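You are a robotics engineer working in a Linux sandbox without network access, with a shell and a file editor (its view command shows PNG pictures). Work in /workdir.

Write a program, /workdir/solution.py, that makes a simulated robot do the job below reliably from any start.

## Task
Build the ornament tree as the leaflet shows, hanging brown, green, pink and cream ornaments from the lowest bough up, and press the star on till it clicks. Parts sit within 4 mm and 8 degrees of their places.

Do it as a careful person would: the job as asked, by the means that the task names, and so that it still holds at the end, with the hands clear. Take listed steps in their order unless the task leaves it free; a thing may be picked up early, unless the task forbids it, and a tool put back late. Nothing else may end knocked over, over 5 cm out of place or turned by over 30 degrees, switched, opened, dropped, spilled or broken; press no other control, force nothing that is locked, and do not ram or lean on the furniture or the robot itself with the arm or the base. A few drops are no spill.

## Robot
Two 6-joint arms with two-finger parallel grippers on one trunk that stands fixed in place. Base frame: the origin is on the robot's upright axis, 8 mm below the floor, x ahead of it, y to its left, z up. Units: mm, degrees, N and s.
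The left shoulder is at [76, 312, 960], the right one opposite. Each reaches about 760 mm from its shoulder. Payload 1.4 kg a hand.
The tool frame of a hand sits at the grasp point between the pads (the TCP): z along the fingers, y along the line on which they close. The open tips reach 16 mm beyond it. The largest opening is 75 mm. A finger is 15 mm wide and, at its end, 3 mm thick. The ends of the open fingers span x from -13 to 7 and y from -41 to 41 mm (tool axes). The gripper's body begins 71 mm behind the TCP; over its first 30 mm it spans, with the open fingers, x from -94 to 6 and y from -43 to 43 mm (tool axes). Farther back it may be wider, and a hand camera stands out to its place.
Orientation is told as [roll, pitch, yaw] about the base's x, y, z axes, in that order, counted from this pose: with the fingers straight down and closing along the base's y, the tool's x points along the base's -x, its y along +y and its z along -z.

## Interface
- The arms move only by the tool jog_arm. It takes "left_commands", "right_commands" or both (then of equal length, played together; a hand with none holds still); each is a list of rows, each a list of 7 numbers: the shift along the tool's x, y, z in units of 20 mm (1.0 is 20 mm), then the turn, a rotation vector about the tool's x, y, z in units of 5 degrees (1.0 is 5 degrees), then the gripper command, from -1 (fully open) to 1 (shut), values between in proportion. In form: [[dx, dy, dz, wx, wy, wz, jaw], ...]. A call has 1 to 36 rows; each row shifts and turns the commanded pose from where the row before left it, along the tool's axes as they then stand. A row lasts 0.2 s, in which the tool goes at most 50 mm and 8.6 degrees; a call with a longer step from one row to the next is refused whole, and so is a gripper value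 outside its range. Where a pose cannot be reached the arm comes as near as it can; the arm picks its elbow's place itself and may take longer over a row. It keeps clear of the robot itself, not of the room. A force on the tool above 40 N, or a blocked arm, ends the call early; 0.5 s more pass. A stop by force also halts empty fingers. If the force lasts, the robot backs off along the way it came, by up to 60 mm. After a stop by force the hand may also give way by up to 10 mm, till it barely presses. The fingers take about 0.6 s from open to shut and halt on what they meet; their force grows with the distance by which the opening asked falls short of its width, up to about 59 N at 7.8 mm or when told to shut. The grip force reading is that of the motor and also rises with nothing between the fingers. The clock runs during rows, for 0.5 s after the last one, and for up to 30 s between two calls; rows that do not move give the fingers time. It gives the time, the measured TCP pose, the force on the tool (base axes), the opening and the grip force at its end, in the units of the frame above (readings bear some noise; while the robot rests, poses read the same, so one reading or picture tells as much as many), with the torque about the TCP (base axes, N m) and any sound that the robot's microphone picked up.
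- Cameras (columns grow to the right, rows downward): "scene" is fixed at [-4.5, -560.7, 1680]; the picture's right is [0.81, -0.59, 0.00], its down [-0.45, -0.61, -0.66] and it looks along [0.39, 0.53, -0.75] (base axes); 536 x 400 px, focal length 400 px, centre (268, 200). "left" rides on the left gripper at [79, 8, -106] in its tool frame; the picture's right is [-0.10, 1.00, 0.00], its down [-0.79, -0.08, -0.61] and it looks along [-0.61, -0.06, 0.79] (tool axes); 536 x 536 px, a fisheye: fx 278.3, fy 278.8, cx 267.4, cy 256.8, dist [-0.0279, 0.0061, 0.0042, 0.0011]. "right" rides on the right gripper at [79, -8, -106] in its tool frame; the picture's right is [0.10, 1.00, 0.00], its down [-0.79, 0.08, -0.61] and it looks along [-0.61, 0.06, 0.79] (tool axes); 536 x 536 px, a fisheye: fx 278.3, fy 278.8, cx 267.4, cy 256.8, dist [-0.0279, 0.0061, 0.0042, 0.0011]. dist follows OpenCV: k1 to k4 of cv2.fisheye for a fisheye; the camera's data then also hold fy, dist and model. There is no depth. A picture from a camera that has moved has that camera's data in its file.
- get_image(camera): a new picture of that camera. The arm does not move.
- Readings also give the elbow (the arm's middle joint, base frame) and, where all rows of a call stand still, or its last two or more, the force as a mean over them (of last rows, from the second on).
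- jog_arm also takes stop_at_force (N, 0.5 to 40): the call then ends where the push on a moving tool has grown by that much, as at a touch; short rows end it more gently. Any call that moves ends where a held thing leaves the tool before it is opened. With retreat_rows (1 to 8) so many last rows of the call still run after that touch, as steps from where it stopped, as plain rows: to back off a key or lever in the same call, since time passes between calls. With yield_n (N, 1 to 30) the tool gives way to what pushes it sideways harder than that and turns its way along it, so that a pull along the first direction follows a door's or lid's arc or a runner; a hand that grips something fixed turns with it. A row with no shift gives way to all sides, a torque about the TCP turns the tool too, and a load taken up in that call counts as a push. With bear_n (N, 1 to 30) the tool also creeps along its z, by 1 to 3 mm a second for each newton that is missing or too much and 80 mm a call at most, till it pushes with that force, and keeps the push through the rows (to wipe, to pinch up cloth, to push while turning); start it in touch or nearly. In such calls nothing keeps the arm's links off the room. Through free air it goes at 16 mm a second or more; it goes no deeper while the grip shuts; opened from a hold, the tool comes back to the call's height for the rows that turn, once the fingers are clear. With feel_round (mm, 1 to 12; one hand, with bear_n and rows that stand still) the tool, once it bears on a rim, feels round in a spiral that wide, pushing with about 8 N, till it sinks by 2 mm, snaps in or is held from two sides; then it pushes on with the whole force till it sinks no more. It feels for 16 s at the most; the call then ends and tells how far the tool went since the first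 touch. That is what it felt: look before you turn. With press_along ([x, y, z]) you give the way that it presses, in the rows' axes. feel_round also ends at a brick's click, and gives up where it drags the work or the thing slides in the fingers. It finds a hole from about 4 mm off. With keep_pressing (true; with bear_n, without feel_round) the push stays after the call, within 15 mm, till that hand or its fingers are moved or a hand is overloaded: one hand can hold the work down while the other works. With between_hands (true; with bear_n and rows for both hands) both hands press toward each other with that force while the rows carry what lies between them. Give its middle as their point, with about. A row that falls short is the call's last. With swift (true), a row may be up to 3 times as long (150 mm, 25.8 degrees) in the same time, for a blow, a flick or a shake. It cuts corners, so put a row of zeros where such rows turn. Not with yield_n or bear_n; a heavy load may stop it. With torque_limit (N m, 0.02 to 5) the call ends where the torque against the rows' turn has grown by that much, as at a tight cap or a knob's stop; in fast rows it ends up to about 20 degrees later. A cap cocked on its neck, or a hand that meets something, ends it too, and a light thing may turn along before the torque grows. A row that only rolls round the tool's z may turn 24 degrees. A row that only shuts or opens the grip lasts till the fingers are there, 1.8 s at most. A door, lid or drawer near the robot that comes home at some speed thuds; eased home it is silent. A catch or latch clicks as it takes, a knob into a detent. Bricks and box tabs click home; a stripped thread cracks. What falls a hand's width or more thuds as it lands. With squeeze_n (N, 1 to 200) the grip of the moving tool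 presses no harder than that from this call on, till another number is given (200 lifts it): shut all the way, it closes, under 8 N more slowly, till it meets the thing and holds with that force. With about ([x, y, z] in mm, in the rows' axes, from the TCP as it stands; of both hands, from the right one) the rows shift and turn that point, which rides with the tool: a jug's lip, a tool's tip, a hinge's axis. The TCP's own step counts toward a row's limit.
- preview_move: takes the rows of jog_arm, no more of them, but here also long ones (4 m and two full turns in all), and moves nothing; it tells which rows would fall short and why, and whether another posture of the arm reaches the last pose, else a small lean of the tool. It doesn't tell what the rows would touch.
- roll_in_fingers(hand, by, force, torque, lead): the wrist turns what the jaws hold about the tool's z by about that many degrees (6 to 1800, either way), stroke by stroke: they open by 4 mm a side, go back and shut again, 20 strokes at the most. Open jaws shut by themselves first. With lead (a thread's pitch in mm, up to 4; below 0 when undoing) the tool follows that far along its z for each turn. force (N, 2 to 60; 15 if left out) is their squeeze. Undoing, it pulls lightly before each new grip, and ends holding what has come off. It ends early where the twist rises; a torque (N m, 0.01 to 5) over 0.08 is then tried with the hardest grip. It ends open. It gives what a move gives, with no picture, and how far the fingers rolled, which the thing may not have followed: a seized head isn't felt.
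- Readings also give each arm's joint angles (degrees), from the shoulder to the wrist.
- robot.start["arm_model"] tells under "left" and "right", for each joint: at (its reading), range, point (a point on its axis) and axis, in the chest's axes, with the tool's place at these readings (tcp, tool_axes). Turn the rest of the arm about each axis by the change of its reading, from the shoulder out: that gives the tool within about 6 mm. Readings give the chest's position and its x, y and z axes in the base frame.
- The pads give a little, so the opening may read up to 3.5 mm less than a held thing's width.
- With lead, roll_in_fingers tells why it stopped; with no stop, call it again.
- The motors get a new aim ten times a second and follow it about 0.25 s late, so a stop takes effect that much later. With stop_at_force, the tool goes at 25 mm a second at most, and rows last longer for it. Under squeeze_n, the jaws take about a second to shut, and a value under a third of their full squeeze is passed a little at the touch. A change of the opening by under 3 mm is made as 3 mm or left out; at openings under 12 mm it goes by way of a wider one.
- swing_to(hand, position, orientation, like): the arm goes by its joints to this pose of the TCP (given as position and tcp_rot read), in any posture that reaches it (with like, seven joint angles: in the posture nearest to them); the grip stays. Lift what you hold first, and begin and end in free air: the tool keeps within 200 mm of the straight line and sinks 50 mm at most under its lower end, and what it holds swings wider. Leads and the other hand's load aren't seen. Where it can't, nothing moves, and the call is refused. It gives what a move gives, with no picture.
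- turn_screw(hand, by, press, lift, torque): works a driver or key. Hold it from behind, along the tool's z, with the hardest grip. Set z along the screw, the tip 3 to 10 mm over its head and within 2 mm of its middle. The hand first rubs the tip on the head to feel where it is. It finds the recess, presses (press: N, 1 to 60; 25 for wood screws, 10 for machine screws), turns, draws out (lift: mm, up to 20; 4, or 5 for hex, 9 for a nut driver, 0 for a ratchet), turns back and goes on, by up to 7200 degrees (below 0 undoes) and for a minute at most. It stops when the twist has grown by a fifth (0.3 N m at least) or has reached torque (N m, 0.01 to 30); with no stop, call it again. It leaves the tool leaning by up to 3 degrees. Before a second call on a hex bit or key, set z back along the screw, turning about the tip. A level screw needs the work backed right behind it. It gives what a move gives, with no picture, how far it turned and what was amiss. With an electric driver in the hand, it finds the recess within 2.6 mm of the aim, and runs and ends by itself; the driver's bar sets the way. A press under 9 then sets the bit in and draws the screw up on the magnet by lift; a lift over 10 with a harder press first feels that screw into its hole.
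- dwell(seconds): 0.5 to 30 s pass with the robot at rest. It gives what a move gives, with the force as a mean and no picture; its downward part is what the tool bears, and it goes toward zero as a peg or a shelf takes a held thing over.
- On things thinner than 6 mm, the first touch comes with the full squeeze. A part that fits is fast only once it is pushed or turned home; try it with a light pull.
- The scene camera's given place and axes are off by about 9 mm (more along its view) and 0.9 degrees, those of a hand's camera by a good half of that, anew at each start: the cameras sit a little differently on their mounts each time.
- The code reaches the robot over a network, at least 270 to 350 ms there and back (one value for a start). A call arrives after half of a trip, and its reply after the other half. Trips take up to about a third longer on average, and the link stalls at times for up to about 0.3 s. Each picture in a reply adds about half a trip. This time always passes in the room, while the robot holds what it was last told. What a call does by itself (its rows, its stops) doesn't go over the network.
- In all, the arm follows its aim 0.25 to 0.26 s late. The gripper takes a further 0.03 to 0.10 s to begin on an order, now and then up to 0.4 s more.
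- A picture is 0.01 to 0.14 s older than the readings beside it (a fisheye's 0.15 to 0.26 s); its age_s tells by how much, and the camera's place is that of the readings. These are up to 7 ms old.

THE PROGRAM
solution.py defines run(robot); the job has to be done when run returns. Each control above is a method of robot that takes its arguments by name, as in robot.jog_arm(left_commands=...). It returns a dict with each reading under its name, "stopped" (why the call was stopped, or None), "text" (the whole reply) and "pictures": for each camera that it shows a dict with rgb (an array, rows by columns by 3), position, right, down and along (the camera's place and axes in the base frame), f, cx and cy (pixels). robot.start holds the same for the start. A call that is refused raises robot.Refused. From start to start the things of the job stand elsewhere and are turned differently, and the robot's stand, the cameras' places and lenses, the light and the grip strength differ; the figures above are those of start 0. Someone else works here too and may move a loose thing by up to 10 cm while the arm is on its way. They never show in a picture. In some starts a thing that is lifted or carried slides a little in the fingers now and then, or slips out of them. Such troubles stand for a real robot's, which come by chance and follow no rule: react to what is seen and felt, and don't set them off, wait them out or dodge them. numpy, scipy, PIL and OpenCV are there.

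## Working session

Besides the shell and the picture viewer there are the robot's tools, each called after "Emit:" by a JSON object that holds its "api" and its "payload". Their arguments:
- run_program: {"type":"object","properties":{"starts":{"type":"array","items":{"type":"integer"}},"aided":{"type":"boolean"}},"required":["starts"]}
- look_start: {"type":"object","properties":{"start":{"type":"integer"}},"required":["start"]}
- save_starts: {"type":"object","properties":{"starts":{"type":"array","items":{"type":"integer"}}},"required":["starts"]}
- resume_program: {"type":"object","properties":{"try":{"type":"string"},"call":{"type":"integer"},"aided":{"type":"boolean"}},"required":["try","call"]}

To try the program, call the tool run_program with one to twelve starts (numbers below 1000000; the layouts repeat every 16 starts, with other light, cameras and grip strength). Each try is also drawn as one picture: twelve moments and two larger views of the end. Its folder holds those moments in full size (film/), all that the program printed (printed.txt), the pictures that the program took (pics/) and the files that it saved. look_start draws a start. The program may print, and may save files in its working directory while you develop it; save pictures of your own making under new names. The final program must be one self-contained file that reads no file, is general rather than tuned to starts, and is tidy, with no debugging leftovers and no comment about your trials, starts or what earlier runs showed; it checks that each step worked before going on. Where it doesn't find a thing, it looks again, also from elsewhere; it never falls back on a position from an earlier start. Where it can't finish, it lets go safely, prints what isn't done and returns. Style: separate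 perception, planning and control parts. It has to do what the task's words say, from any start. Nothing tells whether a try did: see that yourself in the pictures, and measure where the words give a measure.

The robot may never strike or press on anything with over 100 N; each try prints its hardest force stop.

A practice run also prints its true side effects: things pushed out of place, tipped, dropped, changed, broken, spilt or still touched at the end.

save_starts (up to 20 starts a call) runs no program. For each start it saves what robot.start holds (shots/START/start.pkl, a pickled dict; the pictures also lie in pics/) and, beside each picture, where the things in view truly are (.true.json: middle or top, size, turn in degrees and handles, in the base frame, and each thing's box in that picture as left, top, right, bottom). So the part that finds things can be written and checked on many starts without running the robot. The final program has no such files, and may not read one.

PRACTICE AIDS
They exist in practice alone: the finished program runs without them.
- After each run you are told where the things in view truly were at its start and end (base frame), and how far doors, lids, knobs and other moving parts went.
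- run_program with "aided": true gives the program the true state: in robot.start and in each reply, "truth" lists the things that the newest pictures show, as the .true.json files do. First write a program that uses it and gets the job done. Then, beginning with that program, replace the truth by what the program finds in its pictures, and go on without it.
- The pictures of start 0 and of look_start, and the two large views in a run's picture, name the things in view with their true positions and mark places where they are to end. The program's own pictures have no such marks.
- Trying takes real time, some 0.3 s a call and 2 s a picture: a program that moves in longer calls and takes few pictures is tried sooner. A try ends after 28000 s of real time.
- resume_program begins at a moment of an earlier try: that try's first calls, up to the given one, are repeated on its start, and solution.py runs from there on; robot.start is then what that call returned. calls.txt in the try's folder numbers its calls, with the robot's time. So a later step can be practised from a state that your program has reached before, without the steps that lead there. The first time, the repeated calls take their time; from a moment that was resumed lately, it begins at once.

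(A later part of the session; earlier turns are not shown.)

```bash
cd /workdir && awk 'NR>=1035 && NR<=1200' runs/024_start45/log.txt | grep -v -E "^   rivals" | cut -c1-150 | sed -E 's/lead \[[^]]*\]//' 
```

```text
  1998 l n1  [441.1 214.8 925.8]  F [-0. -0.  1.] w 55.0 
  2002 l n14  [421.4 294.7 990.1]  F [-0. -1. -1.] w 55.0 
  2007 r n22  [ 220.6 -429.5 1103.1]  F [ 2.  0. -1.] w 55.3 
  2009 l n5  [ 429.6  246.5 1026.4]  F [2. 1. 1.] w 55.0 
  2012 l n7  [ 366.   205.3 1000.7]  F [2. 1. 1.] w 55.0 
   limb 0.64 [ 0.1  0.2  0.1 -0.   0.  -0. ]
   limb 0.87 [-0.  -0.5  0.3  0.9  0.5 -0.9]
shot 112 confirm 0.70 cream0.82 wood0.62 wire0.57 | 0.64 wood0.65 walnut0.69 fir0.64 wire0.58 | 0.88 fir0.89 wire0.84
CONFIRM [-1.   1.   0.2  0.2  3.5  0.3]
===== star 2011.9 412 16:40:09
   trip 3 0 top 1001.0 
  2020 l n17  [282.7 443.7 801.8]  F [ 0. -0.  1.] w 55.0 
  2024 l n13  [274.1 464.2 832.4]  F [-2.  1.  1.] w 55.0 
shot 113 examine 0.81 gold0.81
PICK 1 -8.2 0 6.0 [20.] [ -2.   5. -43.] [0.9  0.44 0.  ] [ 0.34 -0.7   0.63]
  2035 l n1  [274.1 464.5 832.7]  F [ 0. -0. -0.] w 25.0 
   trip 3 0 top 879.0 
  2039 l n17  [246.4 407.4 801.8]  F [1. 0. 0.] w 25.0 
shot 114 take 0.82 gold0.83 hole0.76
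  2042 l n6  [245.3 409.4 758.5]  F [0. 0. 1.] w 25.0 
  2043 l n1 {'squeeze_n': 200.0} [245.1 409.5 758. ]  F [-1. -1.  4.] w 18.7 
  2046 l n7  [245.8 409.5 802. ]  F [-0.  0. -1.] w 18.7 
PASS -5.3 [-4.  0. 12.] [0. 1. 0.] [ 0.64  0.   -0.77]
   trip 3 0 top 1253.0 load
  2057 l n36  [484.4 -64.2 963.3]  F [-1. -0.  1.] w 18.7 
  2059 l n5  [457.6 -97.9 908.6]  F [1. 0. 2.] w 18.7 
  2061 r n1  [ 220.1 -429.1 1103.1]  F [ 0.  0. -1.] w 30.3 
  2065 r n15  [ 506.1 -128.1 1003.5]  F [-3. -2. -1.] w 30.3 
shot 115 hand_over 0.84 gold0.84 hole0.82 | 0.43 grey0.44
   inhand [ 0.9 -0.2 -1.  -0.2  0.3  0.5] discord [ 0.3 -0.4  2.6]
   trip 3 0 top 1046.0 
  2073 r n23  [ 448.3 -179.2  949.8]  F [-2.  1.  0.] w 30.3 
shot 116 hand_over 0.64 gold0.62 hole0.83 | 0.77 grey0.79
   inhand [-0.1 -0.2  0.1 -1.6  0.   1.8] discord [ 3.  -2.2 -3.1]
  2077 r n7  [ 464.  -141.7  934.5]  F [-3. -0.  0.] w 30.3 
  2078 r n1 {'squeeze_n': 200.0} [ 465.1 -142.2  934.1]  F [-2.  0. -0.] w 9.2 
  2079 l n1  [458.4 -97.6 909.8]  F [ 0. -1.  0.] w 30.7 
  2082 l n8  [424.5 -49.6 924.5]  F [ 2. -2. -2.] w 30.7 
PASS -3.5 [  9.  -5. -27.] [0.51 0.86 0.  ] [-0.75  0.44 -0.5 ]
   trip 4 0 top 1171.0 
  2090 l n31  [ 221.2  433.  1101.7]  F [2. 1. 1.] w 30.7 
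  2096 r n24  [500.   -1.2 991.8]  F [-1. -2.  0.] w 9.0 
  2097 l n1  [ 220.3  432.8 1101.6]  F [-0. -0. -1.] w 33.7 
  2102 l n17  [ 572.8   76.7 1042. ]  F [-4.  1. -2.] w 33.7 
shot 117 hand_over 0.70 gold0.71 | 0.59 grey0.61
   inhand [ 0.9  0.3 -1.7 -0.3 -0.2 -0.9] discord [-3.8  1.4  2.7]
   trip 3 0 top 1042.0 
  2107 l n10  [ 510.9   45.9 1009.8]  F [ 3. -1.  1.] w 33.7 
shot 118 hand_over 0.69 gold0.70 | 0.62 grey0.63
   inhand [-0.9 -0.2  0.3  0.5  0.5  1.4] discord [-1.5 -0.  -1.1]
  2111 l n7  [537.3  18.8 985.9]  F [-6.  2. -1.] w 33.7 
  2112 l n1 {'squeeze_n': 200.0} [537.3  19.5 985. ]  F [-4.  2.  0.] w 22.3 
  2113 r n1  [500.8  -1.4 993.1]  F [-2. -0. -1.] w 21.1 
  2117 r n14  [ 447.2  -87.4 1011.8]  F [ 2.  2. -1.] w 21.1 
ROUTE left 0.0
  2124 r n29  [ 218.8 -430.8 1102.1]  F [ 1. -1.  2.] w 21.1 
   trip 3 0 top 1047.0 load
  2128 l n19  [ 398.   177.5 1025.3]  F [0. 0. 1.] w 18.7 
  2134 r n21  [ 428.2  113.  1078.3]  F [-2. -2. -0.] w 21.1 
shot 119 aim_at 0.76 gold0.77 | 0.70 wood0.59 fir0.71 wire0.72 | 0.24 grey0.25
   inhand [  0.9   0.1  -1.  -12.9   0.4   6.6] discord [ 1.1 -0.2  1. ]
   limb 0.7 [ 0.6  0.1 -0.5 -0.  -0.  -0.2]
HOVER [-1.9  0.6 -1.9  0.9 -0.7 13.4]
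PASS -5.5 [-4.  0. 12.] [0. 1. 0.] [ 0.64  0.   -0.77]
  2146 r n20  [ 218.8 -428.2 1099. ]  F [-1.  1. -2.] w 21.1 
   trip 3 0 top 1090.0 load
  2150 l n17  [ 474.1  -99.7 1030. ]  F [-1.  1.  0.] w 18.7 
  2151 r n1  [ 218.4 -428.7 1099.3]  F [ 1.  0. -0.] w 30.1 
  2155 r n14  [ 491.9 -172.5 1080. ]  F [-2. -1. -2.] w 30.1 
shot 120 hand_over 0.71 gold0.71 | 0.57 grey0.58
   inhand [ 0.5 -0.3  1.1  0.4 -1.9 -1.3] discord [-0.2 -1.9  1.1]
   trip 3 0 top 1114.0 
  2164 r n25  [ 398.5 -104.1 1065.1]  F [-0. -1.  0.] w 30.1 
shot 121 hand_over 0.72 gold0.73 | 0.45 grey0.46
   inhand [-0.7  0.2 -0.4 -0.4  1.8  1.2] discord [-0.2  0.6  1.5]
  2167 r n7  [ 434.7  -94.6 1040.9]  F [-2. -1. -1.] w 30.1 
  2168 r n1 {'squeeze_n': 200.0} [ 435.2  -93.  1041.7]  F [-2. -2. -0.] w 9.0 
  2170 l n1  [ 473.8 -100.1 1030.4]  F [-3.  1. -0.] w 30.7 
  2173 l n14  [ 468.4    5.1 1039.8]  F [ 3. -1. -1.] w 30.7 
PASS -3.4 [  9.  -5. -27.] [0.51 0.86 0.  ] [-0.75  0.44 -0.5 ]
  2181 l n27  [ 220.3  432.  1100.4]  F [-0. -0. -3.] w 30.7 
  2184 r n11  [ 442.4   44.2 1008.8]  F [ 1.  0. -0.] w 9.0 
  2185 l n1  [ 219.8  432.2 1100.6]  F [ 2. -0. -0.] w 33.7 
  2189 l n17  [ 517.2   39.7 1087.7]  F [-2. -0. -2.] w 33.7 
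shot 122 hand_over 0.63 gold0.64 | 0.46 grey0.47
   inhand [ 3.5  1.  -3.4 -0.4 -0.3 -2.6] discord [-1.8 -2.3  2.4]
   trip 3 0 top 1088.0 
  2195 l n10  [ 446.7   89.4 1028.1]  F [-1.  1. -1.] w 33.7 
shot 123 hand_over 0.71 gold0.72 | 0.63 grey0.64
   inhand [-0.9 -0.9 -0.1  1.   0.2  3.5] discord [-0.4  0.6 -1.4]
  2198 l n7  [ 475.4   68.6 1006.9]  F [-2.  0. -1.] w 33.7 
  2199 l n1  [ 476.4   68.  1006.9]  F [-1.  0. -1.] w 33.7 
  2200 l n1 {'squeeze_n': 200.0} [ 477.    68.1 1006.1]  F [-1.  2. -0.] w 21.6 
  2202 r n1  [ 442.6   44.8 1009.8]  F [-1. -1.  0.] w 21.0 
  2205 r n14  [ 395.8  -47.8 1018.3]  F [ 3.  2. -1.] w 21.0 
ROUTE left 0.0
  2212 r n31  [ 218.3 -431.2 1100.1]  F [-1.  0. -1.] w 21.0 
   trip 3 0 top 1038.0 load
  2217 l n19  [ 398.6  178.3 1024.5]  F [-2. -3. -1.] w 18.6 
  2222 r n20  [ 424.4  100.7 1062.9]  F [-2. -3. -1.] w 21.0 
shot 124 aim_at 0.76 gold0.76 | 0.70 wood0.68 walnut0.56 fir0.69 wire0.72 | 0.64 grey0.67
   inhand [  1.6   0.3   1.1 -13.9  -0.3   7.1] discord [1.3 0.2 1.1]
   limb 0.68 [ 0.2 -0.2 -0.3  0.  -0.  -0.1]
HOVER [-3.2  1.4 -0.2  0.1 -1.1 14.9]
PASS -5.7 [-5. -0. 10.] [ 0. -1.  0.] [ 0.87  0.   -0.49]
  2234 r n20  [ 219.9 -428.8 1098. ]  F [1. 0. 2.] w 21.0 
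   trip 3 0 top 1027.0 load
  2239 l n20  [ 499.6 -119.7  885.4]  F [2. 1. 1.] w 18.7 
  2241 r n1  [ 219.  -428.5 1098. ]  F [ 0. -0.  1.] w 30.0 
  2246 r n22  [ 503.  -141.1  960.5]  F [-1. -0.  0.] w 30.0 
shot 125 hand_over 0.83 gold0.84 | 0.70 grey0.73
   inhand [ 0.4 -0.3 -0.1  0.6 -0.4 -0.5] discord [ 1.  -2.3  2.4]
   trip 3 0 top 1035.0 
  2256 r n35  [ 449.8 -166.1  924.1]  F [-2.  1.  1.] w 30.0 
shot 126 hand_over 0.81 gold0.82 | 0.61 grey0.62
   inhand [-0.8  0.   0.8  0.1  0.3  0. ] discord [ 1.5  1.8 -2.7]
  2260 r n6  [ 466.2 -133.5  911.3]  F [-2. -0.  0.] w 30.0 
  2261 r n1  [ 467.8 -132.5  910.9]  F [ 0. -0.  1.] w 30.0 
  2262 r n1 {'squeeze_n': 200.0} [ 467.8 -132.7  909.8]  F [-1. -1.  1.] w 9.1 
  2263 l n1  [ 500.  -119.4  884.7]  F [ 3. -1. -0.] w 30.7 
  2267 l n14  [494.1 -29.5 937.7]  F [ 2. -1. -1.] w 30.7 
Trying again: found no grasp in which to place the star.
  2269 r n5  [ 467.9 -132.7  909.7]  F [-1. -0.  1.] w 9.0 
  2274 l n20  [ 218.4  433.2 1102.1]  F [ 2. -1. -0.] w 30.7 
   trip 3 0 top 910.0 load
  2282 r n36  [484.3 -95.  906.6]  F [-2. -3.  1.] w 9.0 
  2283 r n2  [484.9 -92.  909.7]  F [1. 1. 1.] w 9.0 
   trip 5 12 top 1102.0 
  2303 l n36  [263.7  58.3 879.2]  F [-1.  1.  0.] w 30.7 
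  2311 l n36  [411.6 -99.8 890. ]  F [-1.  6.  1.] w 30.7 
  2313 l n6  [ 415.9 -115.3  885.7]  F [ 1. -4. -1.] w 30.7 
shot 127 hold_out 0.85 gold0.86 | 0.78 grey0.80
   inhand [ 2.3  0.4 -1.  -1.6 -1.4 -1.2] discord [-5.9 -1.5  0.7]
NOWAY 1 [[67.7, 68.5, 56.5, 43.1, 162.1, -92.3], [55.6, -20.1, 118.5, 36.4, 130.7, 39.9]] [34. 40.]
Trying again: found no free way for the arm.
  2330 r n5  [484.9 -92.  909.5]  F [0. 1. 1.] w 9.0 
   trip 4 5 top 1101.0 
  2344 l n36  [ 152.9  121.3 1009. ]  F [-0. -1. -1.] w 30.7 
  2349 l n22  [ 218.9  432.6 1101.5]  F [ 0. -1. -2.] w 30.7 
  2354 r n20  [ 466.8 -123.8  897. ]  F [0. 1. 0.] w 9.0 
  2358 l n19  [ 499.1  -56.2 1015.5]  F [0. 0. 1.] w 30.7 
shot 128 hold_out 0.72 gold0.73 | 0.24 grey0.25
   inhand [-0.1 -0.3 -0.4  1.3 -0.9  0.9] discord [-2.7 -2.4  1.9]
   trip 3 0 top 1052.0 
  2368 l n28  [ 297.3   52.2 1007.7]  F [ 0.  2. -0.] w 30.7 
```

```bash
cd /workdir && awk 'NR>=1200' runs/024_start45/log.txt | grep -E "^(PASS|ROUTE|HOVER|Trying|Giving|NOWAY)|squeeze|inhand" | cut -c1-130 | sed -E 's/lead \[[^]]*\]//' | tail -60; cat src/e_kit.py
```

```text
PASS -4.1 [ 11.   0. -31.] [ 0.03 -1.    0.  ] [-0.98 -0.03 -0.19]
   inhand [ 6.4 -0.9 -7.  -1.1 -2.7  0.6] discord [-9.5 -5.2  1.3]
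PASS -4.5 [  9.  -5. -27.] [0.51 0.86 0.  ] [-0.75  0.44 -0.5 ]
   inhand [-6.8  0.8  7.5  1.1  4.2 -0.3] discord [-1.4  0.9 -0.5]
   inhand [-0.2 -0.2  0.5 -0.   0.2  0.7] discord [-1.1 -0.9  1. ]
  2445 l n1 {'squeeze_n': 200.0} [475.4 -74.  999.1]  F [-0.  0.  0.] w 22.3 
ROUTE left 0.0
   inhand [  1.1  -0.    0.1 -13.    0.1   6.9] discord [ 1.9 -0.4  1.8]
HOVER [-5.1 -2.4  1.  -0.3 -0.5 14.4]
PASS -5.8 [-5. -0. 10.] [ 0. -1.  0.] [ 0.87  0.   -0.49]
   inhand [-0.1 -0.2  0.7 -0.3 -0.8 -0.2] discord [ 0.  -3.   2.2]
   inhand [-0.9  0.1  0.6  0.2  0.4 -0.1] discord [ 0.   3.3 -1.4]
  2506 r n1 {'squeeze_n': 200.0} [ 467.8  -15.  1102.2]  F [-1. -1.  0.] w 9.0 
PASS -3.1 [  9.  -5. -27.] [0.51 0.86 0.  ] [-0.75  0.44 -0.5 ]
   inhand [ 2.7  0.2 -2.4  0.2 -1.5  0. ] discord [-2.5 -0.6  1.4]
   inhand [-0.3 -0.2  0.6 -0.6  1.4  0.4] discord [-0.8 -0.6 -0.1]
  2538 l n1 {'squeeze_n': 200.0} [507.7  45.8 980.2]  F [0. 0. 0.] w 22.0 
ROUTE left 0.0
   inhand [  2.1  -0.   -0.7 -13.    0.8   7. ] discord [ 0.4 -1.3  2.2]
HOVER [-4.  -1.1 -0.4  0.5 -0.5 14.2]
PASS -5.7 [-5. -0. 10.] [ 0. -1.  0.] [ 0.87  0.   -0.49]
   inhand [-0.6  0.  -0.1  0.  -0.2 -0.3] discord [-0.3 -2.6  0.9]
   inhand [-0.6  0.   0.7  0.1 -0.1 -0.2] discord [ 2.1  1.3 -1.5]
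  2604 r n1 {'squeeze_n': 200.0} [ 427.4  -30.4 1113.2]  F [-1. -0.  1.] w 9.1 
Trying again: found no grasp in which to place the star.
   inhand [ 0.8  0.3 -3.  -0.2 -1.5 -0.9] discord [-4.3 -2.2  0.6]
PASS -3.6 [  7.  -3. -26.] [0.42 0.91 0.  ] [-0.65  0.3  -0.7 ]
   inhand [ 0.5 -0.1 -0.8  0.9 -0.1  0.8] discord [-4.5 -2.7  0.1]
   inhand [-0.5 -0.2  0.9 -0.2  1.2  0.3] discord [ 0.4  0.5 -0.1]
  2705 l n1 {'squeeze_n': 200.0} [ 490.3  -36.2 1008.7]  F [-1.  0. -0.] w 19.6 
ROUTE left 0.0
   inhand [ 1.9 -0.6 -0.2 -6.  -0.6  5.8] discord [ 2.4 -0.5  1.1]
HOVER [-4.2 -0.1  0.4 -1.1 -0.1  8.4]
PASS -6.5 [-6.  0.  5.] [0. 1. 0.] [0.91 0.   0.41]
   inhand [-0.4  0.7 -0.  -1.1 -1.1 -1.4] discord [ 0.3 -0.8  1.2]
   inhand [ 0.  -0.6  0.7  1.4  2.6  1.7] discord [ 3.9 -0.4 -1.1]
  2764 r n1 {'squeeze_n': 200.0} [471.9 -73.2 980.5]  F [-1. -0.  0.] w 9.0 
PASS -3.3 [  7.  -3. -26.] [0.42 0.91 0.  ] [-0.65  0.3  -0.7 ]
   inhand [-0.9  0.3 -0.  -0.3 -1.1  0.2] discord [-0.3 -0.6 -0.4]
   inhand [ 0.3 -0.5 -0.4 -0.   0.3  0.5] discord [-3.8 -2.   0.4]
  2796 l n1 {'squeeze_n': 200.0} [ 482.3  -47.  1010.9]  F [ 1.  1. -0.] w 19.6 
ROUTE left 0.0
   inhand [ 2.8 -0.7  3.6 -6.4 -0.6  5.1] discord [ 0.4 -0.3  2.1]
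HOVER [-1.7  5.1 -0.8 -1.  -2.   7.9]
PASS -6.0 [-5. -0. 10.] [ 0. -1.  0.] [ 0.87  0.   -0.49]
   inhand [-1.   0.2  0.8 -0.7 -3.7 -1.1] discord [ 0.6 -0.5  0.5]
   inhand [-0.3 -0.1  0.7  0.1  1.4  0.6] discord [0.8 1.5 0. ]
  2851 r n1 {'squeeze_n': 200.0} [ 422.6 -128.9 1082.3]  F [ 1. -0.  1.] w 9.0 
PASS -3.1 [  9.  -5. -27.] [0.51 0.86 0.  ] [-0.75  0.44 -0.5 ]
   inhand [ 2.1  0.   0.6  0.3 -3.8  0.2] discord [-3.5 -2.3  0.4]
   inhand [ 0.2 -0.6  0.  -1.3  1.3  0.5] discord [-1.8  1.9 -0.7]
  2882 l n1 {'squeeze_n': 200.0} [477.2 -31.2 965.2]  F [-2.  3.  0.] w 21.6 
Trying again: found no grasp in which to place the star.
  2930 l n1 {'squeeze_n': 7.0} [530.2 330.1 763.1]  F [ 2.  1. 11.] w 0.0 
Giving up: the left hand missed the star.
# =============================================================================
# Perception: the kit
# =============================================================================

POST, PIN, DISC, DOME, BOARD, RAIL = 225.0, 16.0, 16.0, 5.5, 18.0, 8.0
ORNAMENT, RING_HEIGHT, RING_RADIUS = 44.0, 42.0, 12.0
# A hook's root, dip and tip, from the end of the bough.
HOOK = np.array([[0, 0, 4.4], [13.4, 0, -1], [27, 0, 7]])
STAR_TUBE = 44.0
# How far a bough can turn and tip on the post.
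PLAY, TIPPING = 3.0, 2.4
SEAT, SEAT_ROWS, SEAT_COLUMNS = 8.0, (-111, -37, 37, 111), (90, 10)
RAILS = [(x, y + dy, (BOARD + RAIL) / 2) for x, y in ((99, 0), (36, 0), (-27, 0), (-90, 55)) for dy in (28, -28)]
BOARD_HALF = (141.0, 136.0, BOARD / 2)
LEAFLET = (430.0, 330.0)


def circle(radius, count=24):
    return radius * rotation(np.linspace(0, 360, count + 1)[:, None] * EZ)[:, :, 0]


def lathe(*profile):
    return np.concatenate([circle(1.005 * radius) + height * EZ for radius, height in profile])


def globe(radius, height=0.0):
    return lathe(*((radius * np.cos(a), height + radius * np.sin(a)) for a in np.radians(np.linspace(-89, 89, 9))))


def mirrored(*corners):
    return np.array([np.multiply(c, signs) for c in corners for signs in itertools.product((1.0, -1.0), repeat=3)])


def square_holes(height):
    rims = mirrored((5.2, 5.2, height - 1.2))
    return [rims[::2], rims[1::2]]


def drum(radius, low, high, rounding=0.0):
    return Block(frame([0, 0, (low + high) / 2]), np.subtract([radius, radius, (high - low) / 2], rounding), rounding, True)


def spread_out(points, count):
    chosen, away = [], norm(points)
    for _ in range(count):
        chosen.append(points[away.argmax()])
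        away = np.minimum(away, norm(points - chosen[-1])) if len(chosen) > 1 else norm(points - chosen[0])
    return np.array(chosen)


def leaning(tilts, spins):
    return turn(EY, tilts)[:, None] @ turn(EZ, spins)


@dataclass(eq=False)
class Kind:
    """A kind of part, in a frame that stands upright on the finished tree."""

    name: str
    family: str
    shape: Shape
    blocks: list
    spheres: np.ndarray
    alike: np.ndarray
    rests: np.ndarray
    height: float = 0.0

    @property
    def material(self):
        return self.shape.solids[0].material

    @property
    def turned(self):
        """Whether only its square hole tells how it is spun."""
        return self.family in ("trunk", "bead")

    @property
    def lookalikes(self):
        """Turns that leave the outline much the same."""
        if self.family == "bough":
            return turn(EX, [0, 90, 180, 270])
        return turn(EZ, {"ornament": [0, 45, 90, -45], "star": [0]}.get(self.family, [0, 30, -30]))

    @cached_property
    def corners(self):
        return np.concatenate([solid.corners for solid in self.shape.solids] + list(self.shape.wires))

    @cached_property
    def probes(self):
        """Points within the part, by the material that they should show, and points just outside it."""
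        random, inside = np.random.default_rng(0), {}
        points = random.uniform(self.corners.min(0) - 8, self.corners.max(0) + 8, (8000, 3))
        depths = [(points @ solid.planes[:, :3].T + solid.planes[:, 3]).max(1) for solid in self.shape.solids]
        for material in dict.fromkeys(solid.material for solid in self.shape.solids):
            depth = np.min([d for d, solid in zip(depths, self.shape.solids) if solid.material == material], 0)
            inside[material] = spread_out(points[(depth < -1.5) & (depth > -6)], 60 if material == self.material else 10)
        if self.shape.wires:
            inside["wire"] = np.concatenate([along_line(wire, 4)[0] for wire in self.shape.wires])
        return inside, spread_out(points[abs(np.min(depths, 0) - 4) < 1.5], 90)

    def lowest(self, pose):
        return apply(pose, self.corners)[..., 2].min(-1)


def bough(name, length):
    hooks = [(HOOK + length * EX) * [sign, 1, 1] for sign in (1, -1)]
    shape = Shape([Solid("fir", mirrored((16, 12, 5.8), (length, 5.5, 5.8)))], hooks, square_holes(6.3))
    blocks = [Block(frame(), (16 + share * (length - 16), 14 - 6.5 * share, 6)) for share in (0.25, 0.5, 0.75, 1)]
    spheres = [(x, 0, 0, 7) for x in np.linspace(-length - 21, length + 21, int(length / 5) + 5)]
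    return Kind(name, "bough", shape, blocks + [Block(frame(3 * EZ), (length + 28, 1, 5))], np.array(spheres),
                turn(EZ, [0, 180]), leaning((0, 90, 180), [90]), 12.0)


def ornament(name, material, body):
    ring = circle(RING_RADIUS, 32)[:, ::-1] + RING_HEIGHT * EZ
    blocks = [Block(frame(), radius=22), Block(frame(25 * EZ), radius=6),
              drum(13, -1.5, 1.5).carried(frame(RING_HEIGHT * EZ) @ turn(EY, 90))]
    spheres = np.array([(0, 0, 0, 22), (0, 0, 25, 6), *((*point, 2) for point in ring[:-1:4])])
    return Kind(name, "ornament", Shape([Solid(material, body), Solid("wood", globe(5.7, 25))], [ring]), blocks, spheres,
                turn(EZ, [0, 180]), leaning((0, 35, 70, 101, 124), range(0, 180, 15)))


def star():
    kite = np.array([(x, y, z) for y in (4.9, -4.9) for x, z in ((0, 30), (8.2, 11.3), (-8.2, 11.3), (0, -14))])
    solids = [Solid("gold", apply(turn(EY, 72 * k), kite)) for k in range(5)]
    solids.append(Solid("gold", lathe((4.8, -8), (9.9, -20), (9.9, -STAR_TUBE))))
    points = [turn(EY, 72 * k) @ frame(19 * EZ) for k in range(5)]
    blocks = [drum(10, -STAR_TUBE, -10), Block(frame(), (12, 5, 12)), *(Block(pose, (0, 0, 7), 5) for pose in points)]
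    spheres = [(0, 0, -35, 10.5), (0, 0, -22, 10), (0, 0, 0, 8), *((*apply(pose, 5 * EZ), 6) for pose in points)]
    return Kind("star", "star", Shape(solids, holes=[circle(3.7) - (STAR_TUBE - 1) * EZ]), blocks, np.array(spheres),
                turn(EZ, [0, 180]), leaning((55, 75, 95, 115), (55, 75, 90, 90, 105, 125)))


QUARTERS = turn(EZ, [0, 90, 180, 270])
STAND = Shape([Solid("wood", mirrored((5, 5, POST / 2)) - POST / 2 * EZ), Solid("wood", lathe((3.45, 0), (3.45, PIN))),
               Solid("walnut", lathe((22, DOME - POST), (77, -POST), (80, -POST - 3), (80, -POST - 12)))],
              creases=list(apply(QUARTERS, np.array([[5, 5, -POST], [5, 5, -3]]))))
STAND_BLOCKS = [drum(7, -POST, PIN), drum(80, -POST - DISC, -POST), drum(55, -POST, DOME - POST)]
TRUNK = Kind("trunk", "trunk", Shape([Solid("walnut", lathe((19, -32.5), (13.9, 32.5)))], holes=square_holes(32.5)),
             [drum(19, -32.5, -10), drum(17.3, -10, 10), drum(15.8, 10, 32.5)],
             np.array([(0, 0, -15, 19), (0, 0, 0, 17), (0, 0, 18, 16.0)]), QUARTERS, leaning((0, 94.5, 180), range(0, 90, 10)), 65.0)
BARREL = lathe(*((r, sign * z) for sign in (1, -1) for r, z in ((15.4, 0), (14.9, 6), (13.4, 12), (10.2, 17.6))))
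BEAD = Kind("bead", "bead", Shape([Solid("wood", BARREL)], holes=square_holes(17.5)), [drum(15.5, -17.5, 17.5, 6)],
            np.array([(0, 0, 3, 15.5), (0, 0, -3, 15.5)]), np.concatenate([QUARTERS, QUARTERS @ turn(EX, 180)]),
            leaning((0, 90), range(0, 90, 10)), 35.0)
BOUGHS = [bough("longest bough", 97), bough("long bough", 79), bough("short bough", 59), bough("shortest bough", 41)]
DROP = lathe((1, -22), (14.3, -14), (21.4, -5), (20.8, 3), (12.7, 12), (1, 21))
ORNAMENTS = [ornament("brown ball", "brown", globe(21.7)), ornament("green ball", "green", globe(21.7)),
             ornament("pink drop", "pink", DROP), ornament("cream drop", "cream", DROP)]
STAR = star()
KIT = {STAR: 1, BEAD: 3, **dict.fromkeys(BOUGHS, 1), TRUNK: 1, **dict.fromkeys(ORNAMENTS[::-1], 2)}
```

```bash
cd /workdir && cat src/h_plan.py src/n_crew.py src/m_ctl.py
```

```text
# =============================================================================
# Planning: clearance and paths
# =============================================================================

ROBOT_BODY = [replace(block, radius=8) for block in (
    box((-150, -432, 793), (154, 432, 852)), box((-150, -50, 850), (-18, 50, 1750)),
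    *(Block(frame([60, y, 935]), (57, 57, 90), cylinder=True) for y in (300, -300)))]
UNEXPLORED = [box((230, -900, 600), (1200, 900, 1022)), box((560, -900, 600), (1200, 900, 1110)),
              box((100, 570, 600), (1200, 900, 1600))]
PARKED = np.array([-35.0, -28, 100, 75, 90, -20])
SURVEY = np.array([[-20.0, -7, 91, 78, 91, 4], [-15, 13, 70, 78, 103, 61], [5, 14, 66, 78, 112, 75],
                   [0, 13, 70, 80, 90, 0], [-25, 1, 80, 78, 66, -40], [-18, 11, 72, 82, 68, -98],
                   [24, 1, 84, 80, 74, -77], [61, 21, 69, 62, 114, -91], [28, 17, 66, 74, 85, -11],
                   [24, 27, 54, 81, 78, 98], [35, 26, 55, 65, 87, 58]])
CAMERA, WRIST = np.array([[79.0, 0, -106], [-44, 0, -166]])
MARGIN, FAR = 16.0, 45.0


@cache
def hand_spheres(side, opening):
    """Spheres (x, y, z, radius) that fill the gripper and its camera, in the tool frame."""
    spheres = []
    for z, back, thickness in ((14.5, -6, 3), (7.5, -12, 3.7), (0, -19, 4.5), (-8, -26, 6.3), (-16, -34, 8.7),
                               (-26, -43, 13), (-38, -54, 17), (-50, -70, 21), (-62, -96, 23)):
        radius, front = thickness / 2, 7.5 - z / 14
        for x in np.linspace(back + radius, front - radius, round((front - back) / max(thickness, 6.5))):
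            spheres += [(x, sign * (opening / 2 + radius), z, radius) for sign in (1, -1)]
    spheres += [(x, y, -83, 18) for x in (-80, -56, -32, -6) for y in (-30, -10, 10, 30)]
    spheres += [(x, y, -80, 15) for x in (-87, -1) for y in (-37, 37)]
    spheres += [(-44, 0, z, 37) for z in (-110, -138, -166)] + [(-82, 0, -104, 21)]
    spheres += [(x, 5 * side, -124, 11) for x in (0, 15, 30, 45, 60)] + [(88, 9 * side, -120, 24)]
    return np.array(spheres, float)


LINK_SPHERES = {
    1: np.array([(0, 0, 170, 40), (0, 0, 264, 58)], float),
    2: np.array([(40, 0, 45, 55), (100, 0, 60, 40), (150, 0, 60, 40), (200, 0, 60, 40)], float),
    3: np.array([(0, 0, 0, 46), (30, 0, 45, 36), (74, 0, 52, 35), (74, 0, 78, 35)], float),
}
ARM_SPHERES = sum(map(len, LINK_SPHERES.values()))


def carried_spheres(pose, spheres):
    centres = apply(pose, spheres[:, :3])
    return np.concatenate([centres, np.broadcast_to(spheres[:, 3:], centres.shape[:-1] + (1,))], -1)


def gaps(spheres, blocks):
    """Each sphere's distance to the nearest block, up to FAR."""
    flat = spheres.reshape(-1, 4)
    x, y, z, radius = np.ascontiguousarray(flat.T, np.float32)
    nearest = np.full(len(flat), FAR)
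    for block in blocks:
        centre = np.float32(block.pose[:3, 3])
        extent = np.float32(abs(block.pose[:3, :3]) @ block.half + block.radius + FAR)
        near = np.flatnonzero((abs(z - centre[2]) - radius < extent[2]) & (abs(y - centre[1]) - radius < extent[1]))
        near = near[abs(x[near] - centre[0]) - radius[near] < extent[0]]
        if len(near):
            nearest[near] = np.minimum(nearest[near], block.distance(flat[near, :3]) - flat[near, 3])
    return nearest.reshape(spheres.shape[:-1])


@dataclass
class Space:
    """The room in which one arm moves, with its opening and spheres round its load (tool frame); shunned blocks seem nearer."""

    model: ArmModel
    blocks: list
    opening: float = 75.0
    load: np.ndarray = field(default_factory=lambda: np.zeros((0, 4)))
    shunned: list = field(default_factory=list)

    def spheres(self, links):
        hand = np.vstack([hand_spheres(self.model.side, round(self.opening)), self.load])
        return np.concatenate([carried_spheres(links[k], s) for k, s in (*LINK_SPHERES.items(), (5, hand))], -2)

    def obstacles(self, joints):
        """The arm in a posture, as the other arm has to reckon with it."""
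        spheres = self.spheres(self.model.links(joints))
        hand = hand_spheres(self.model.side, round(self.opening))
        spheres[:, 3] += np.r_[[10] * ARM_SPHERES, 6 * (hand[:, 2] < -70), [0] * len(self.load)]
        return [Cluster(spheres[:ARM_SPHERES]), Cluster(spheres[ARM_SPHERES:])]

    def reckoned_room(self, joints):
        """How far the arm is from where the robot, which goes by its motors' readings, keeps it off its body."""
        spheres = self.spheres(self.model.links(joints - self.model.error["offset"])) - np.r_[self.model.error["base"], 0]
        return gaps(spheres + [0, 0, 0, 7], ROBOT_BODY).min(-1)

    def clearance(self, joints):
        """Free distance round the arm for each posture; far below zero if the joints do not allow it."""
        allowed = self.model.slack(joints) > 1
        links = self.model.links(joints[allowed])
        spheres = self.spheres(links)
        hand = spheres[:, ARM_SPHERES:]
        beside = (hand[..., :3] - links[1][:, None, :3, 3]) @ links[1][:, :3, :3]
        beside[..., 2] -= np.clip(beside[..., 2], 0, 264)
        result = np.full(allowed.shape, -99.0)
        result[allowed] = np.min([gaps(spheres, self.blocks).min(-1), (norm(beside) - hand[..., 3]).min(-1) - 50,
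                                  self.reckoned_room(joints[allowed])], 0)
        if self.shunned:
            result[allowed] = np.minimum(result[allowed], 0.4 * gaps(spheres, self.shunned).min(-1))
        return result

    def travel_of(self, joints):
        """How far any part of the arm goes from each posture to the next."""
        return norm(np.diff(self.spheres(self.model.links(joints))[..., :3], axis=0)).max(-1)

    def between(self, start, end):
        return np.linspace(start, end, int(self.travel_of(np.linspace(start, end, 5)).sum() / 9) + 2)


class Trip:
    """The search for a free way between two postures; near these, it may come as close to things as they do."""

    def __init__(self, space, start, goal, random):
        self.space, self.ends, self.random, self.margin = space, np.array([start, goal]), random, MARGIN
        self.room, self.places = space.clearance(self.ends), space.model.tool(self.ends)[:, :3, 3]

    def free_part(self, a, b):
        """The postures along a straight leg as far as it is free, and whether that is all of it."""
        joints = self.space.between(a, b)
        away = norm(self.space.model.tool(joints)[:, None, :3, 3] - self.places) + abs(joints[:, None] - self.ends).max(-1)
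        free = self.space.clearance(joints) >= np.minimum((self.room - 1.5 + self.margin * away / 200).min(1), self.margin)
        return joints[:np.argmin(np.r_[True, free[1:], False])], free[1:].all()

    def free(self, a, b):
        return self.free_part(a, b)[1]

    def venture(self, tree):
        """A random posture, mostly one near those of a tree."""
        random, model = self.random, self.space.model
        if random.random() < 0.3:
            return random.uniform([-70, -30, 50, 0, 50, -100], [70, 40, 130, 85, 130, 100])
        twist = np.r_[random.normal([0, 0, 60], 65), random.normal(0, 20, 3)] * random.uniform(0.1, 1.5)
        return model.solve(nudged(model.tool(tree[random.integers(len(tree))][-1]), twist))

    def corners(self):
        """Postures joined by free straight legs, found by growing random trees from both ends; the margin shrinks if need be."""
        if self.free(*self.ends):
            return self.ends
        trees = [[[end]] for end in self.ends]
        for step in range(1500):
            own, other = trees[step % 2], trees[1 - step % 2]
            self.margin = np.interp(step, [200, 800], [MARGIN, MARGIN / 3])
            aim = self.venture(own)
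            if np.isnan(aim).any():
                continue
            branch = min(own, key=lambda way: norm(way[-1] - aim))
            reached, _ = self.free_part(branch[-1], aim)
            if len(reached) > 2:
                own.append(branch + [reached[-1]])
                facing = min(other, key=lambda way: norm(way[-1] - reached[-1]) * self.random.uniform(0.6, 1))
                if self.free(reached[-1], facing[-1]):
                    return self.shortened((own[-1] + facing[::-1])[::-1 if step % 2 else 1])
        raise Setback("found no free way for the arm")

    def shortened(self, way):
        """A way without needless corners; that of a load is also drawn taut, which keeps it low."""
        way, kept = [q for a, b in itertools.pairwise(way) for q in np.linspace(a, b, 4)[:-1]] + way[-1:], [0]
        for k in range(len(way) - 1):
            if k == kept[-1]:
                kept.append(next((j for j in range(len(way) - 1, k + 1, -1) if self.free(way[k], way[j])), k + 1))
        way = np.array(way)[kept]
        for share, k in itertools.product((0.5, 0.5, 0.25) if len(self.space.load) else (), range(1, len(way) - 1)):
            corner = way[k] + share * ((way[k - 1] + way[k + 1]) / 2 - way[k])
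            if self.free(way[k - 1], corner) and self.free(corner, way[k + 1]):
                way[k] = corner
        return way

    def poses(self, speed=42.0):
        """One tool pose for each row of the way, closer together near obstacles and at corners."""
        rows, space = [], self.space
        for a, b in itertools.pairwise(self.corners()):
            joints = space.between(a, b)
            steps = space.travel_of(joints)
            run = np.r_[0, np.cumsum(steps)]
            pace = np.clip(np.minimum(1.2 * space.clearance(joints), 10 + np.minimum(run, 0.5 * (run[-1] - run))), 8, speed)
            clock = np.r_[0, np.cumsum(steps / pace[1:] + 1e-6)]
            share = np.interp(np.linspace(0, clock[-1], int(clock[-1]) + 2)[1:], clock, np.linspace(0, 1, len(clock)))
            rows.append(a + share[:, None] * (b - a))
        return space.model.tool(np.concatenate(rows))


def tool_axes(heading, pitch, roll=0.0):
    """The tool pointing down, then rolled, pitched (below zero: pointing ahead) and headed."""
    return turn(EZ, heading) @ turn(EY, pitch) @ turn(EX, roll) @ turn(EY, 180)


def in_sight(points, eyes, blocks):
    """The share of the points that each eye can see past the blocks."""
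    toward = eyes[:, None, None] - points[:, None]
    line = points[:, None] + toward * np.geomspace(0.04, 0.9, 22)[:, None]
    return (gaps(np.concatenate([line, np.full(line.shape[:-1] + (1,), 2.5)], -1), blocks).min(-1) > 0).mean(-1)


def viewpoint(space, start, points, screens, rate, random, distance):
    """A posture from which the camera sees the points past the screens; rate judges the directions to look from."""
    count, model, target = 6000, space.model, points.mean(0)
    heading = bearing(target - model.base[:3, 3]) + random.normal(0, 12, count)
    pitch, roll, spin = random.uniform([-125, -85, -110], [20, 85, 110], (count, 3)).T
    inward = random.uniform(0, 20, count)
    rays = rotation(np.column_stack([random.uniform(-1, 1, count) * (18 + inward), -inward, 0 * inward])) @ EZ
    away = distance + random.exponential(45, count)
    tools = frame(target) @ tool_axes(heading, pitch, roll) @ turn(EZ, spin) @ frame(-CAMERA - away[:, None] * rays)
    joints, eyes = model.solve(tools), apply(tools, CAMERA)
    merit = rate(unit(eyes - target)) - away / 120 - np.nan_to_num(norm(joints - start)) / 250
    order = np.argsort(-merit)
    best = (-np.inf, None)
    for batch in np.array_split(order[(model.slack(joints[order]) > 3) & (joints[order, 1] > -50)], 16):
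        if not len(batch) or merit[batch[0]] < best[0]:
            break
        batch = batch[space.clearance(joints[batch]) > MARGIN + 2]
        if len(batch):
            total = merit[batch] + 5 * (in_sight(points, eyes[batch], screens) - 1)
            best = max(best, (total.max(), batch[total.argmax()]))
    if best[1] is None:
        raise Setback("found no place to look from")
    return joints[best[1]]


class Crew:
    """Both arms, moving and looking clear of each other and of all that is known."""

    def __init__(self, robot):
        self.arms = [Arm(robot, hand) for hand in HANDS]
        self.random = np.random.default_rng(0)
        self.world = None

    def other(self, arm):
        return self.arms[arm is self.arms[0]]

    @property
    def holder(self):
        return next((arm for arm in self.arms if arm.load), None)

    def nearest(self, place):
        """The free arm that is nearest to a place."""
        return min(self.arms, key=lambda arm: (bool(arm.load), norm(arm.model.base[:3, 3] - place)))

    def blocks(self, without=None):
        return self.world.blocks(without) if self.world else ROBOT_BODY + UNEXPLORED

    def make_room(self, arm, postures):
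        """Parks the other arm if it stands near any of these postures."""
        other = self.other(arm)
        if gaps(arm.space([]).spheres(arm.model.links(postures)), other.obstacles).min() < MARGIN:
            self.travel(other, PARKED)

    def travel(self, arm, joints):
        """Moves an arm by a free way; if the robot balks at that, by one that gives its other parts a wider berth."""
        if abs(arm.joints - joints).max() > 0.5:
            other = self.other(arm).obstacles
            space = arm.space(self.blocks() + other)
            try:
                arm.follow(Trip(space, arm.joints, joints, self.random).poses(), rest=1)
            except Balk:
                arm.follow(Trip(replace(space, shunned=ROBOT_BODY + other), arm.joints, joints, self.random).poses(), rest=1)

    def go(self, arm, joints):
        """Moves an arm once the other one, if it is idle, is parked; arms that cross are undone in the order that works."""
        other = self.other(arm)
        if np.isnan(joints).any():
            raise Setback("a pose is out of reach")
        if not other.load and abs(other.joints - PARKED).max() > 3:
            try:
                self.travel(other, PARKED)
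            except Setback:
                self.travel(arm, PARKED)
                self.travel(other, PARKED)
        self.travel(arm, joints)

    def unfold(self):
        for arm in self.arms:
            arm.move(frame([*arm.tool[:2, 3], 1065]) @ tool_axes(0, -25), step=16)
        for arm in self.arms:
            self.travel(arm, PARKED)

    def face(self, arm, points, rate, without=None, distance=160.0, keep_off=()):
        """Turns an arm's camera on some points, from a direction that rate likes."""
        other = self.other(arm)
        space = arm.space([*self.blocks(), *keep_off, *(other.obstacles if other.load else [])])
        screens = self.blocks(without) + (Space(other.model, [], other.opening).obstacles(other.joints) if other.load else [])
        self.go(arm, viewpoint(space, arm.joints, points, screens, rate, self.random, distance))

    def look(self, arm, points, rate, without=None, distance=160.0):
        self.face(arm, points, rate, without, distance)
        return arm.picture()


# =============================================================================
# Control
# =============================================================================

def stated_tool(reply, hand):
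    axes = Rotation.from_euler("xyz", reply[hand + "_tcp_rot"], degrees=True).as_matrix()
    return frame(reply[hand + "_position"], axes @ np.diag([-1.0, 1, -1]))


class Arm:
    """One arm, commanded in true poses; its load is a part in the tool frame."""

    def __init__(self, robot, hand):
        self.robot, self.hand = robot, hand
        self.nominal, self.model = ArmModel(hand), ArmModel(hand)
        self.mount = inverse(stated_tool(robot.start, hand)) @ stated_camera(robot.start["pictures"][hand])
        self.jaw, self.load, self.grasp, self.clicked = -1.0, None, None, False
        self.read(robot.start)
        # The pose last commanded, and the twist by which it leads the tool when nothing touches.
        self.aim, self.lead = self.stated, np.zeros(6)

    def read(self, reply):
        self.reply = reply
        self.stated = stated_tool(reply, self.hand)
        self.readings = self.nominal.solve(self.stated)
        if np.isnan(self.readings).any():
            self.readings = np.delete(reply[self.hand + "_joint angles"], 2)
        self.opening = reply[self.hand + "_grip_width"]
        self.force = np.array(reply[self.hand + "_force"])

    @property
    def joints(self):
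        return self.model.joints(self.readings)

    @property
    def tool(self):
        return self.model.tool(self.joints)

    @property
    def hold(self):
        """The grasp as it has turned out."""
        return replace(self.grasp, tool=inverse(self.load.pose)[None], width=np.array([self.opening]))

    def space(self, blocks):
        load = carried_spheres(self.load.pose, self.load.kind.spheres) if self.load else np.zeros((0, 4))
        return Space(self.model, blocks, self.opening, load)

    @property
    def obstacles(self):
        return self.space([]).obstacles(self.joints)

    def jog(self, rows, **options):
        """One call; tells whether it ran to its end."""
        try:
            self.read(self.robot.jog_arm(**{self.hand + "_commands": rows}, **options))
        except self.robot.Refused as refusal:
            raise Setback(f"a move of the {self.hand} arm was refused") from refusal
        text = self.reply["text"]
        self.clicked |= bool(re.search("heard:.*(snap|click)", text))
        through = not self.reply["stopped"] and "out of reach" not in text
        for row in np.array(rows):
            self.aim = self.aim @ frame(20 * row[:3], rotation(5 * row[3:6])) if through else self.stated
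        if self.load and (self.opening < 0.4 * self.grasp.width[0] or "left the tool" in text):
            kind, self.load = self.load.kind, None
            raise Setback(f"the {kind.name} slipped out of the {self.hand} hand")
        return through

    def still(self, count):
        return [[0.0] * 6 + [self.jaw]] * count

    def rows(self, poses, push):
        joints = self.model.solve(np.asarray(poses))
        if np.isnan(joints).any():
            raise Setback("a pose is out of reach")
        rows, last = [], self.aim
        readings = self.model.readings(joints) + np.reshape(push, (-1, 1)) * self.model.give(joints)
        for goal in nudged(self.nominal.tool(readings), self.lead):
            for pose in straight(last, goal, 48, 8.4):
                step, last = inverse(last) @ pose, pose
                rows.append(np.r_[step[:3, 3] / 20, rotation_vector(step) / 5, self.jaw].tolist())
        return rows

    def feel(self, poses, push=0.0, rest=0, **options):
        """Runs through poses in touch with something, pressing down by push; tells whether nothing stopped it."""
        rows = self.rows(poses, push) + self.still(rest)
        return all(self.jog(rows[k:k + 36], **options) for k in range(0, len(rows), 36))

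    def follow(self, poses, rest=0, touching=False):
        if not touching:
            if norm(twist_between(self.stated, self.aim) / [6, 6, 6, 1.2, 1.2, 1.2]) > 1:
                self.aim = self.stated
            self.lead = twist_between(self.stated, self.aim)
        if not self.feel(poses, rest=rest):
            raise (Balk if "would meet" in self.reply["text"] else Setback)(f"the {self.hand} arm was held up on its way")

    def move(self, *poses, step=8.0, **options):
        legs = itertools.pairwise([self.tool, *poses])
        self.follow(np.concatenate([straight(start, end, step, step / 2) for start, end in legs]), **options)

    def reach(self, *poses, step=8.0):
        """Moves through free air and makes up for what the soft joints fall short by."""
        self.move(*poses, step=step)
        for _ in range(2):
            short = twist_between(self.tool, poses[-1])
            if 1.4 < norm(short) < 7:
                self.move(nudged(self.tool, 0.7 * short))

    def open_to(self, width):
        self.jaw = max(1 - width / 37.5, -1)
        self.jog(self.still(1))

    def shut(self, force):
        self.jaw = 1.0
        self.jog(self.still(1), squeeze_n=float(force))

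    def picture(self):
        data = self.robot.get_image(camera=self.hand)["pictures"][self.hand]
        return Picture(self.hand, data, self.mount, self.opening, self.model)
```

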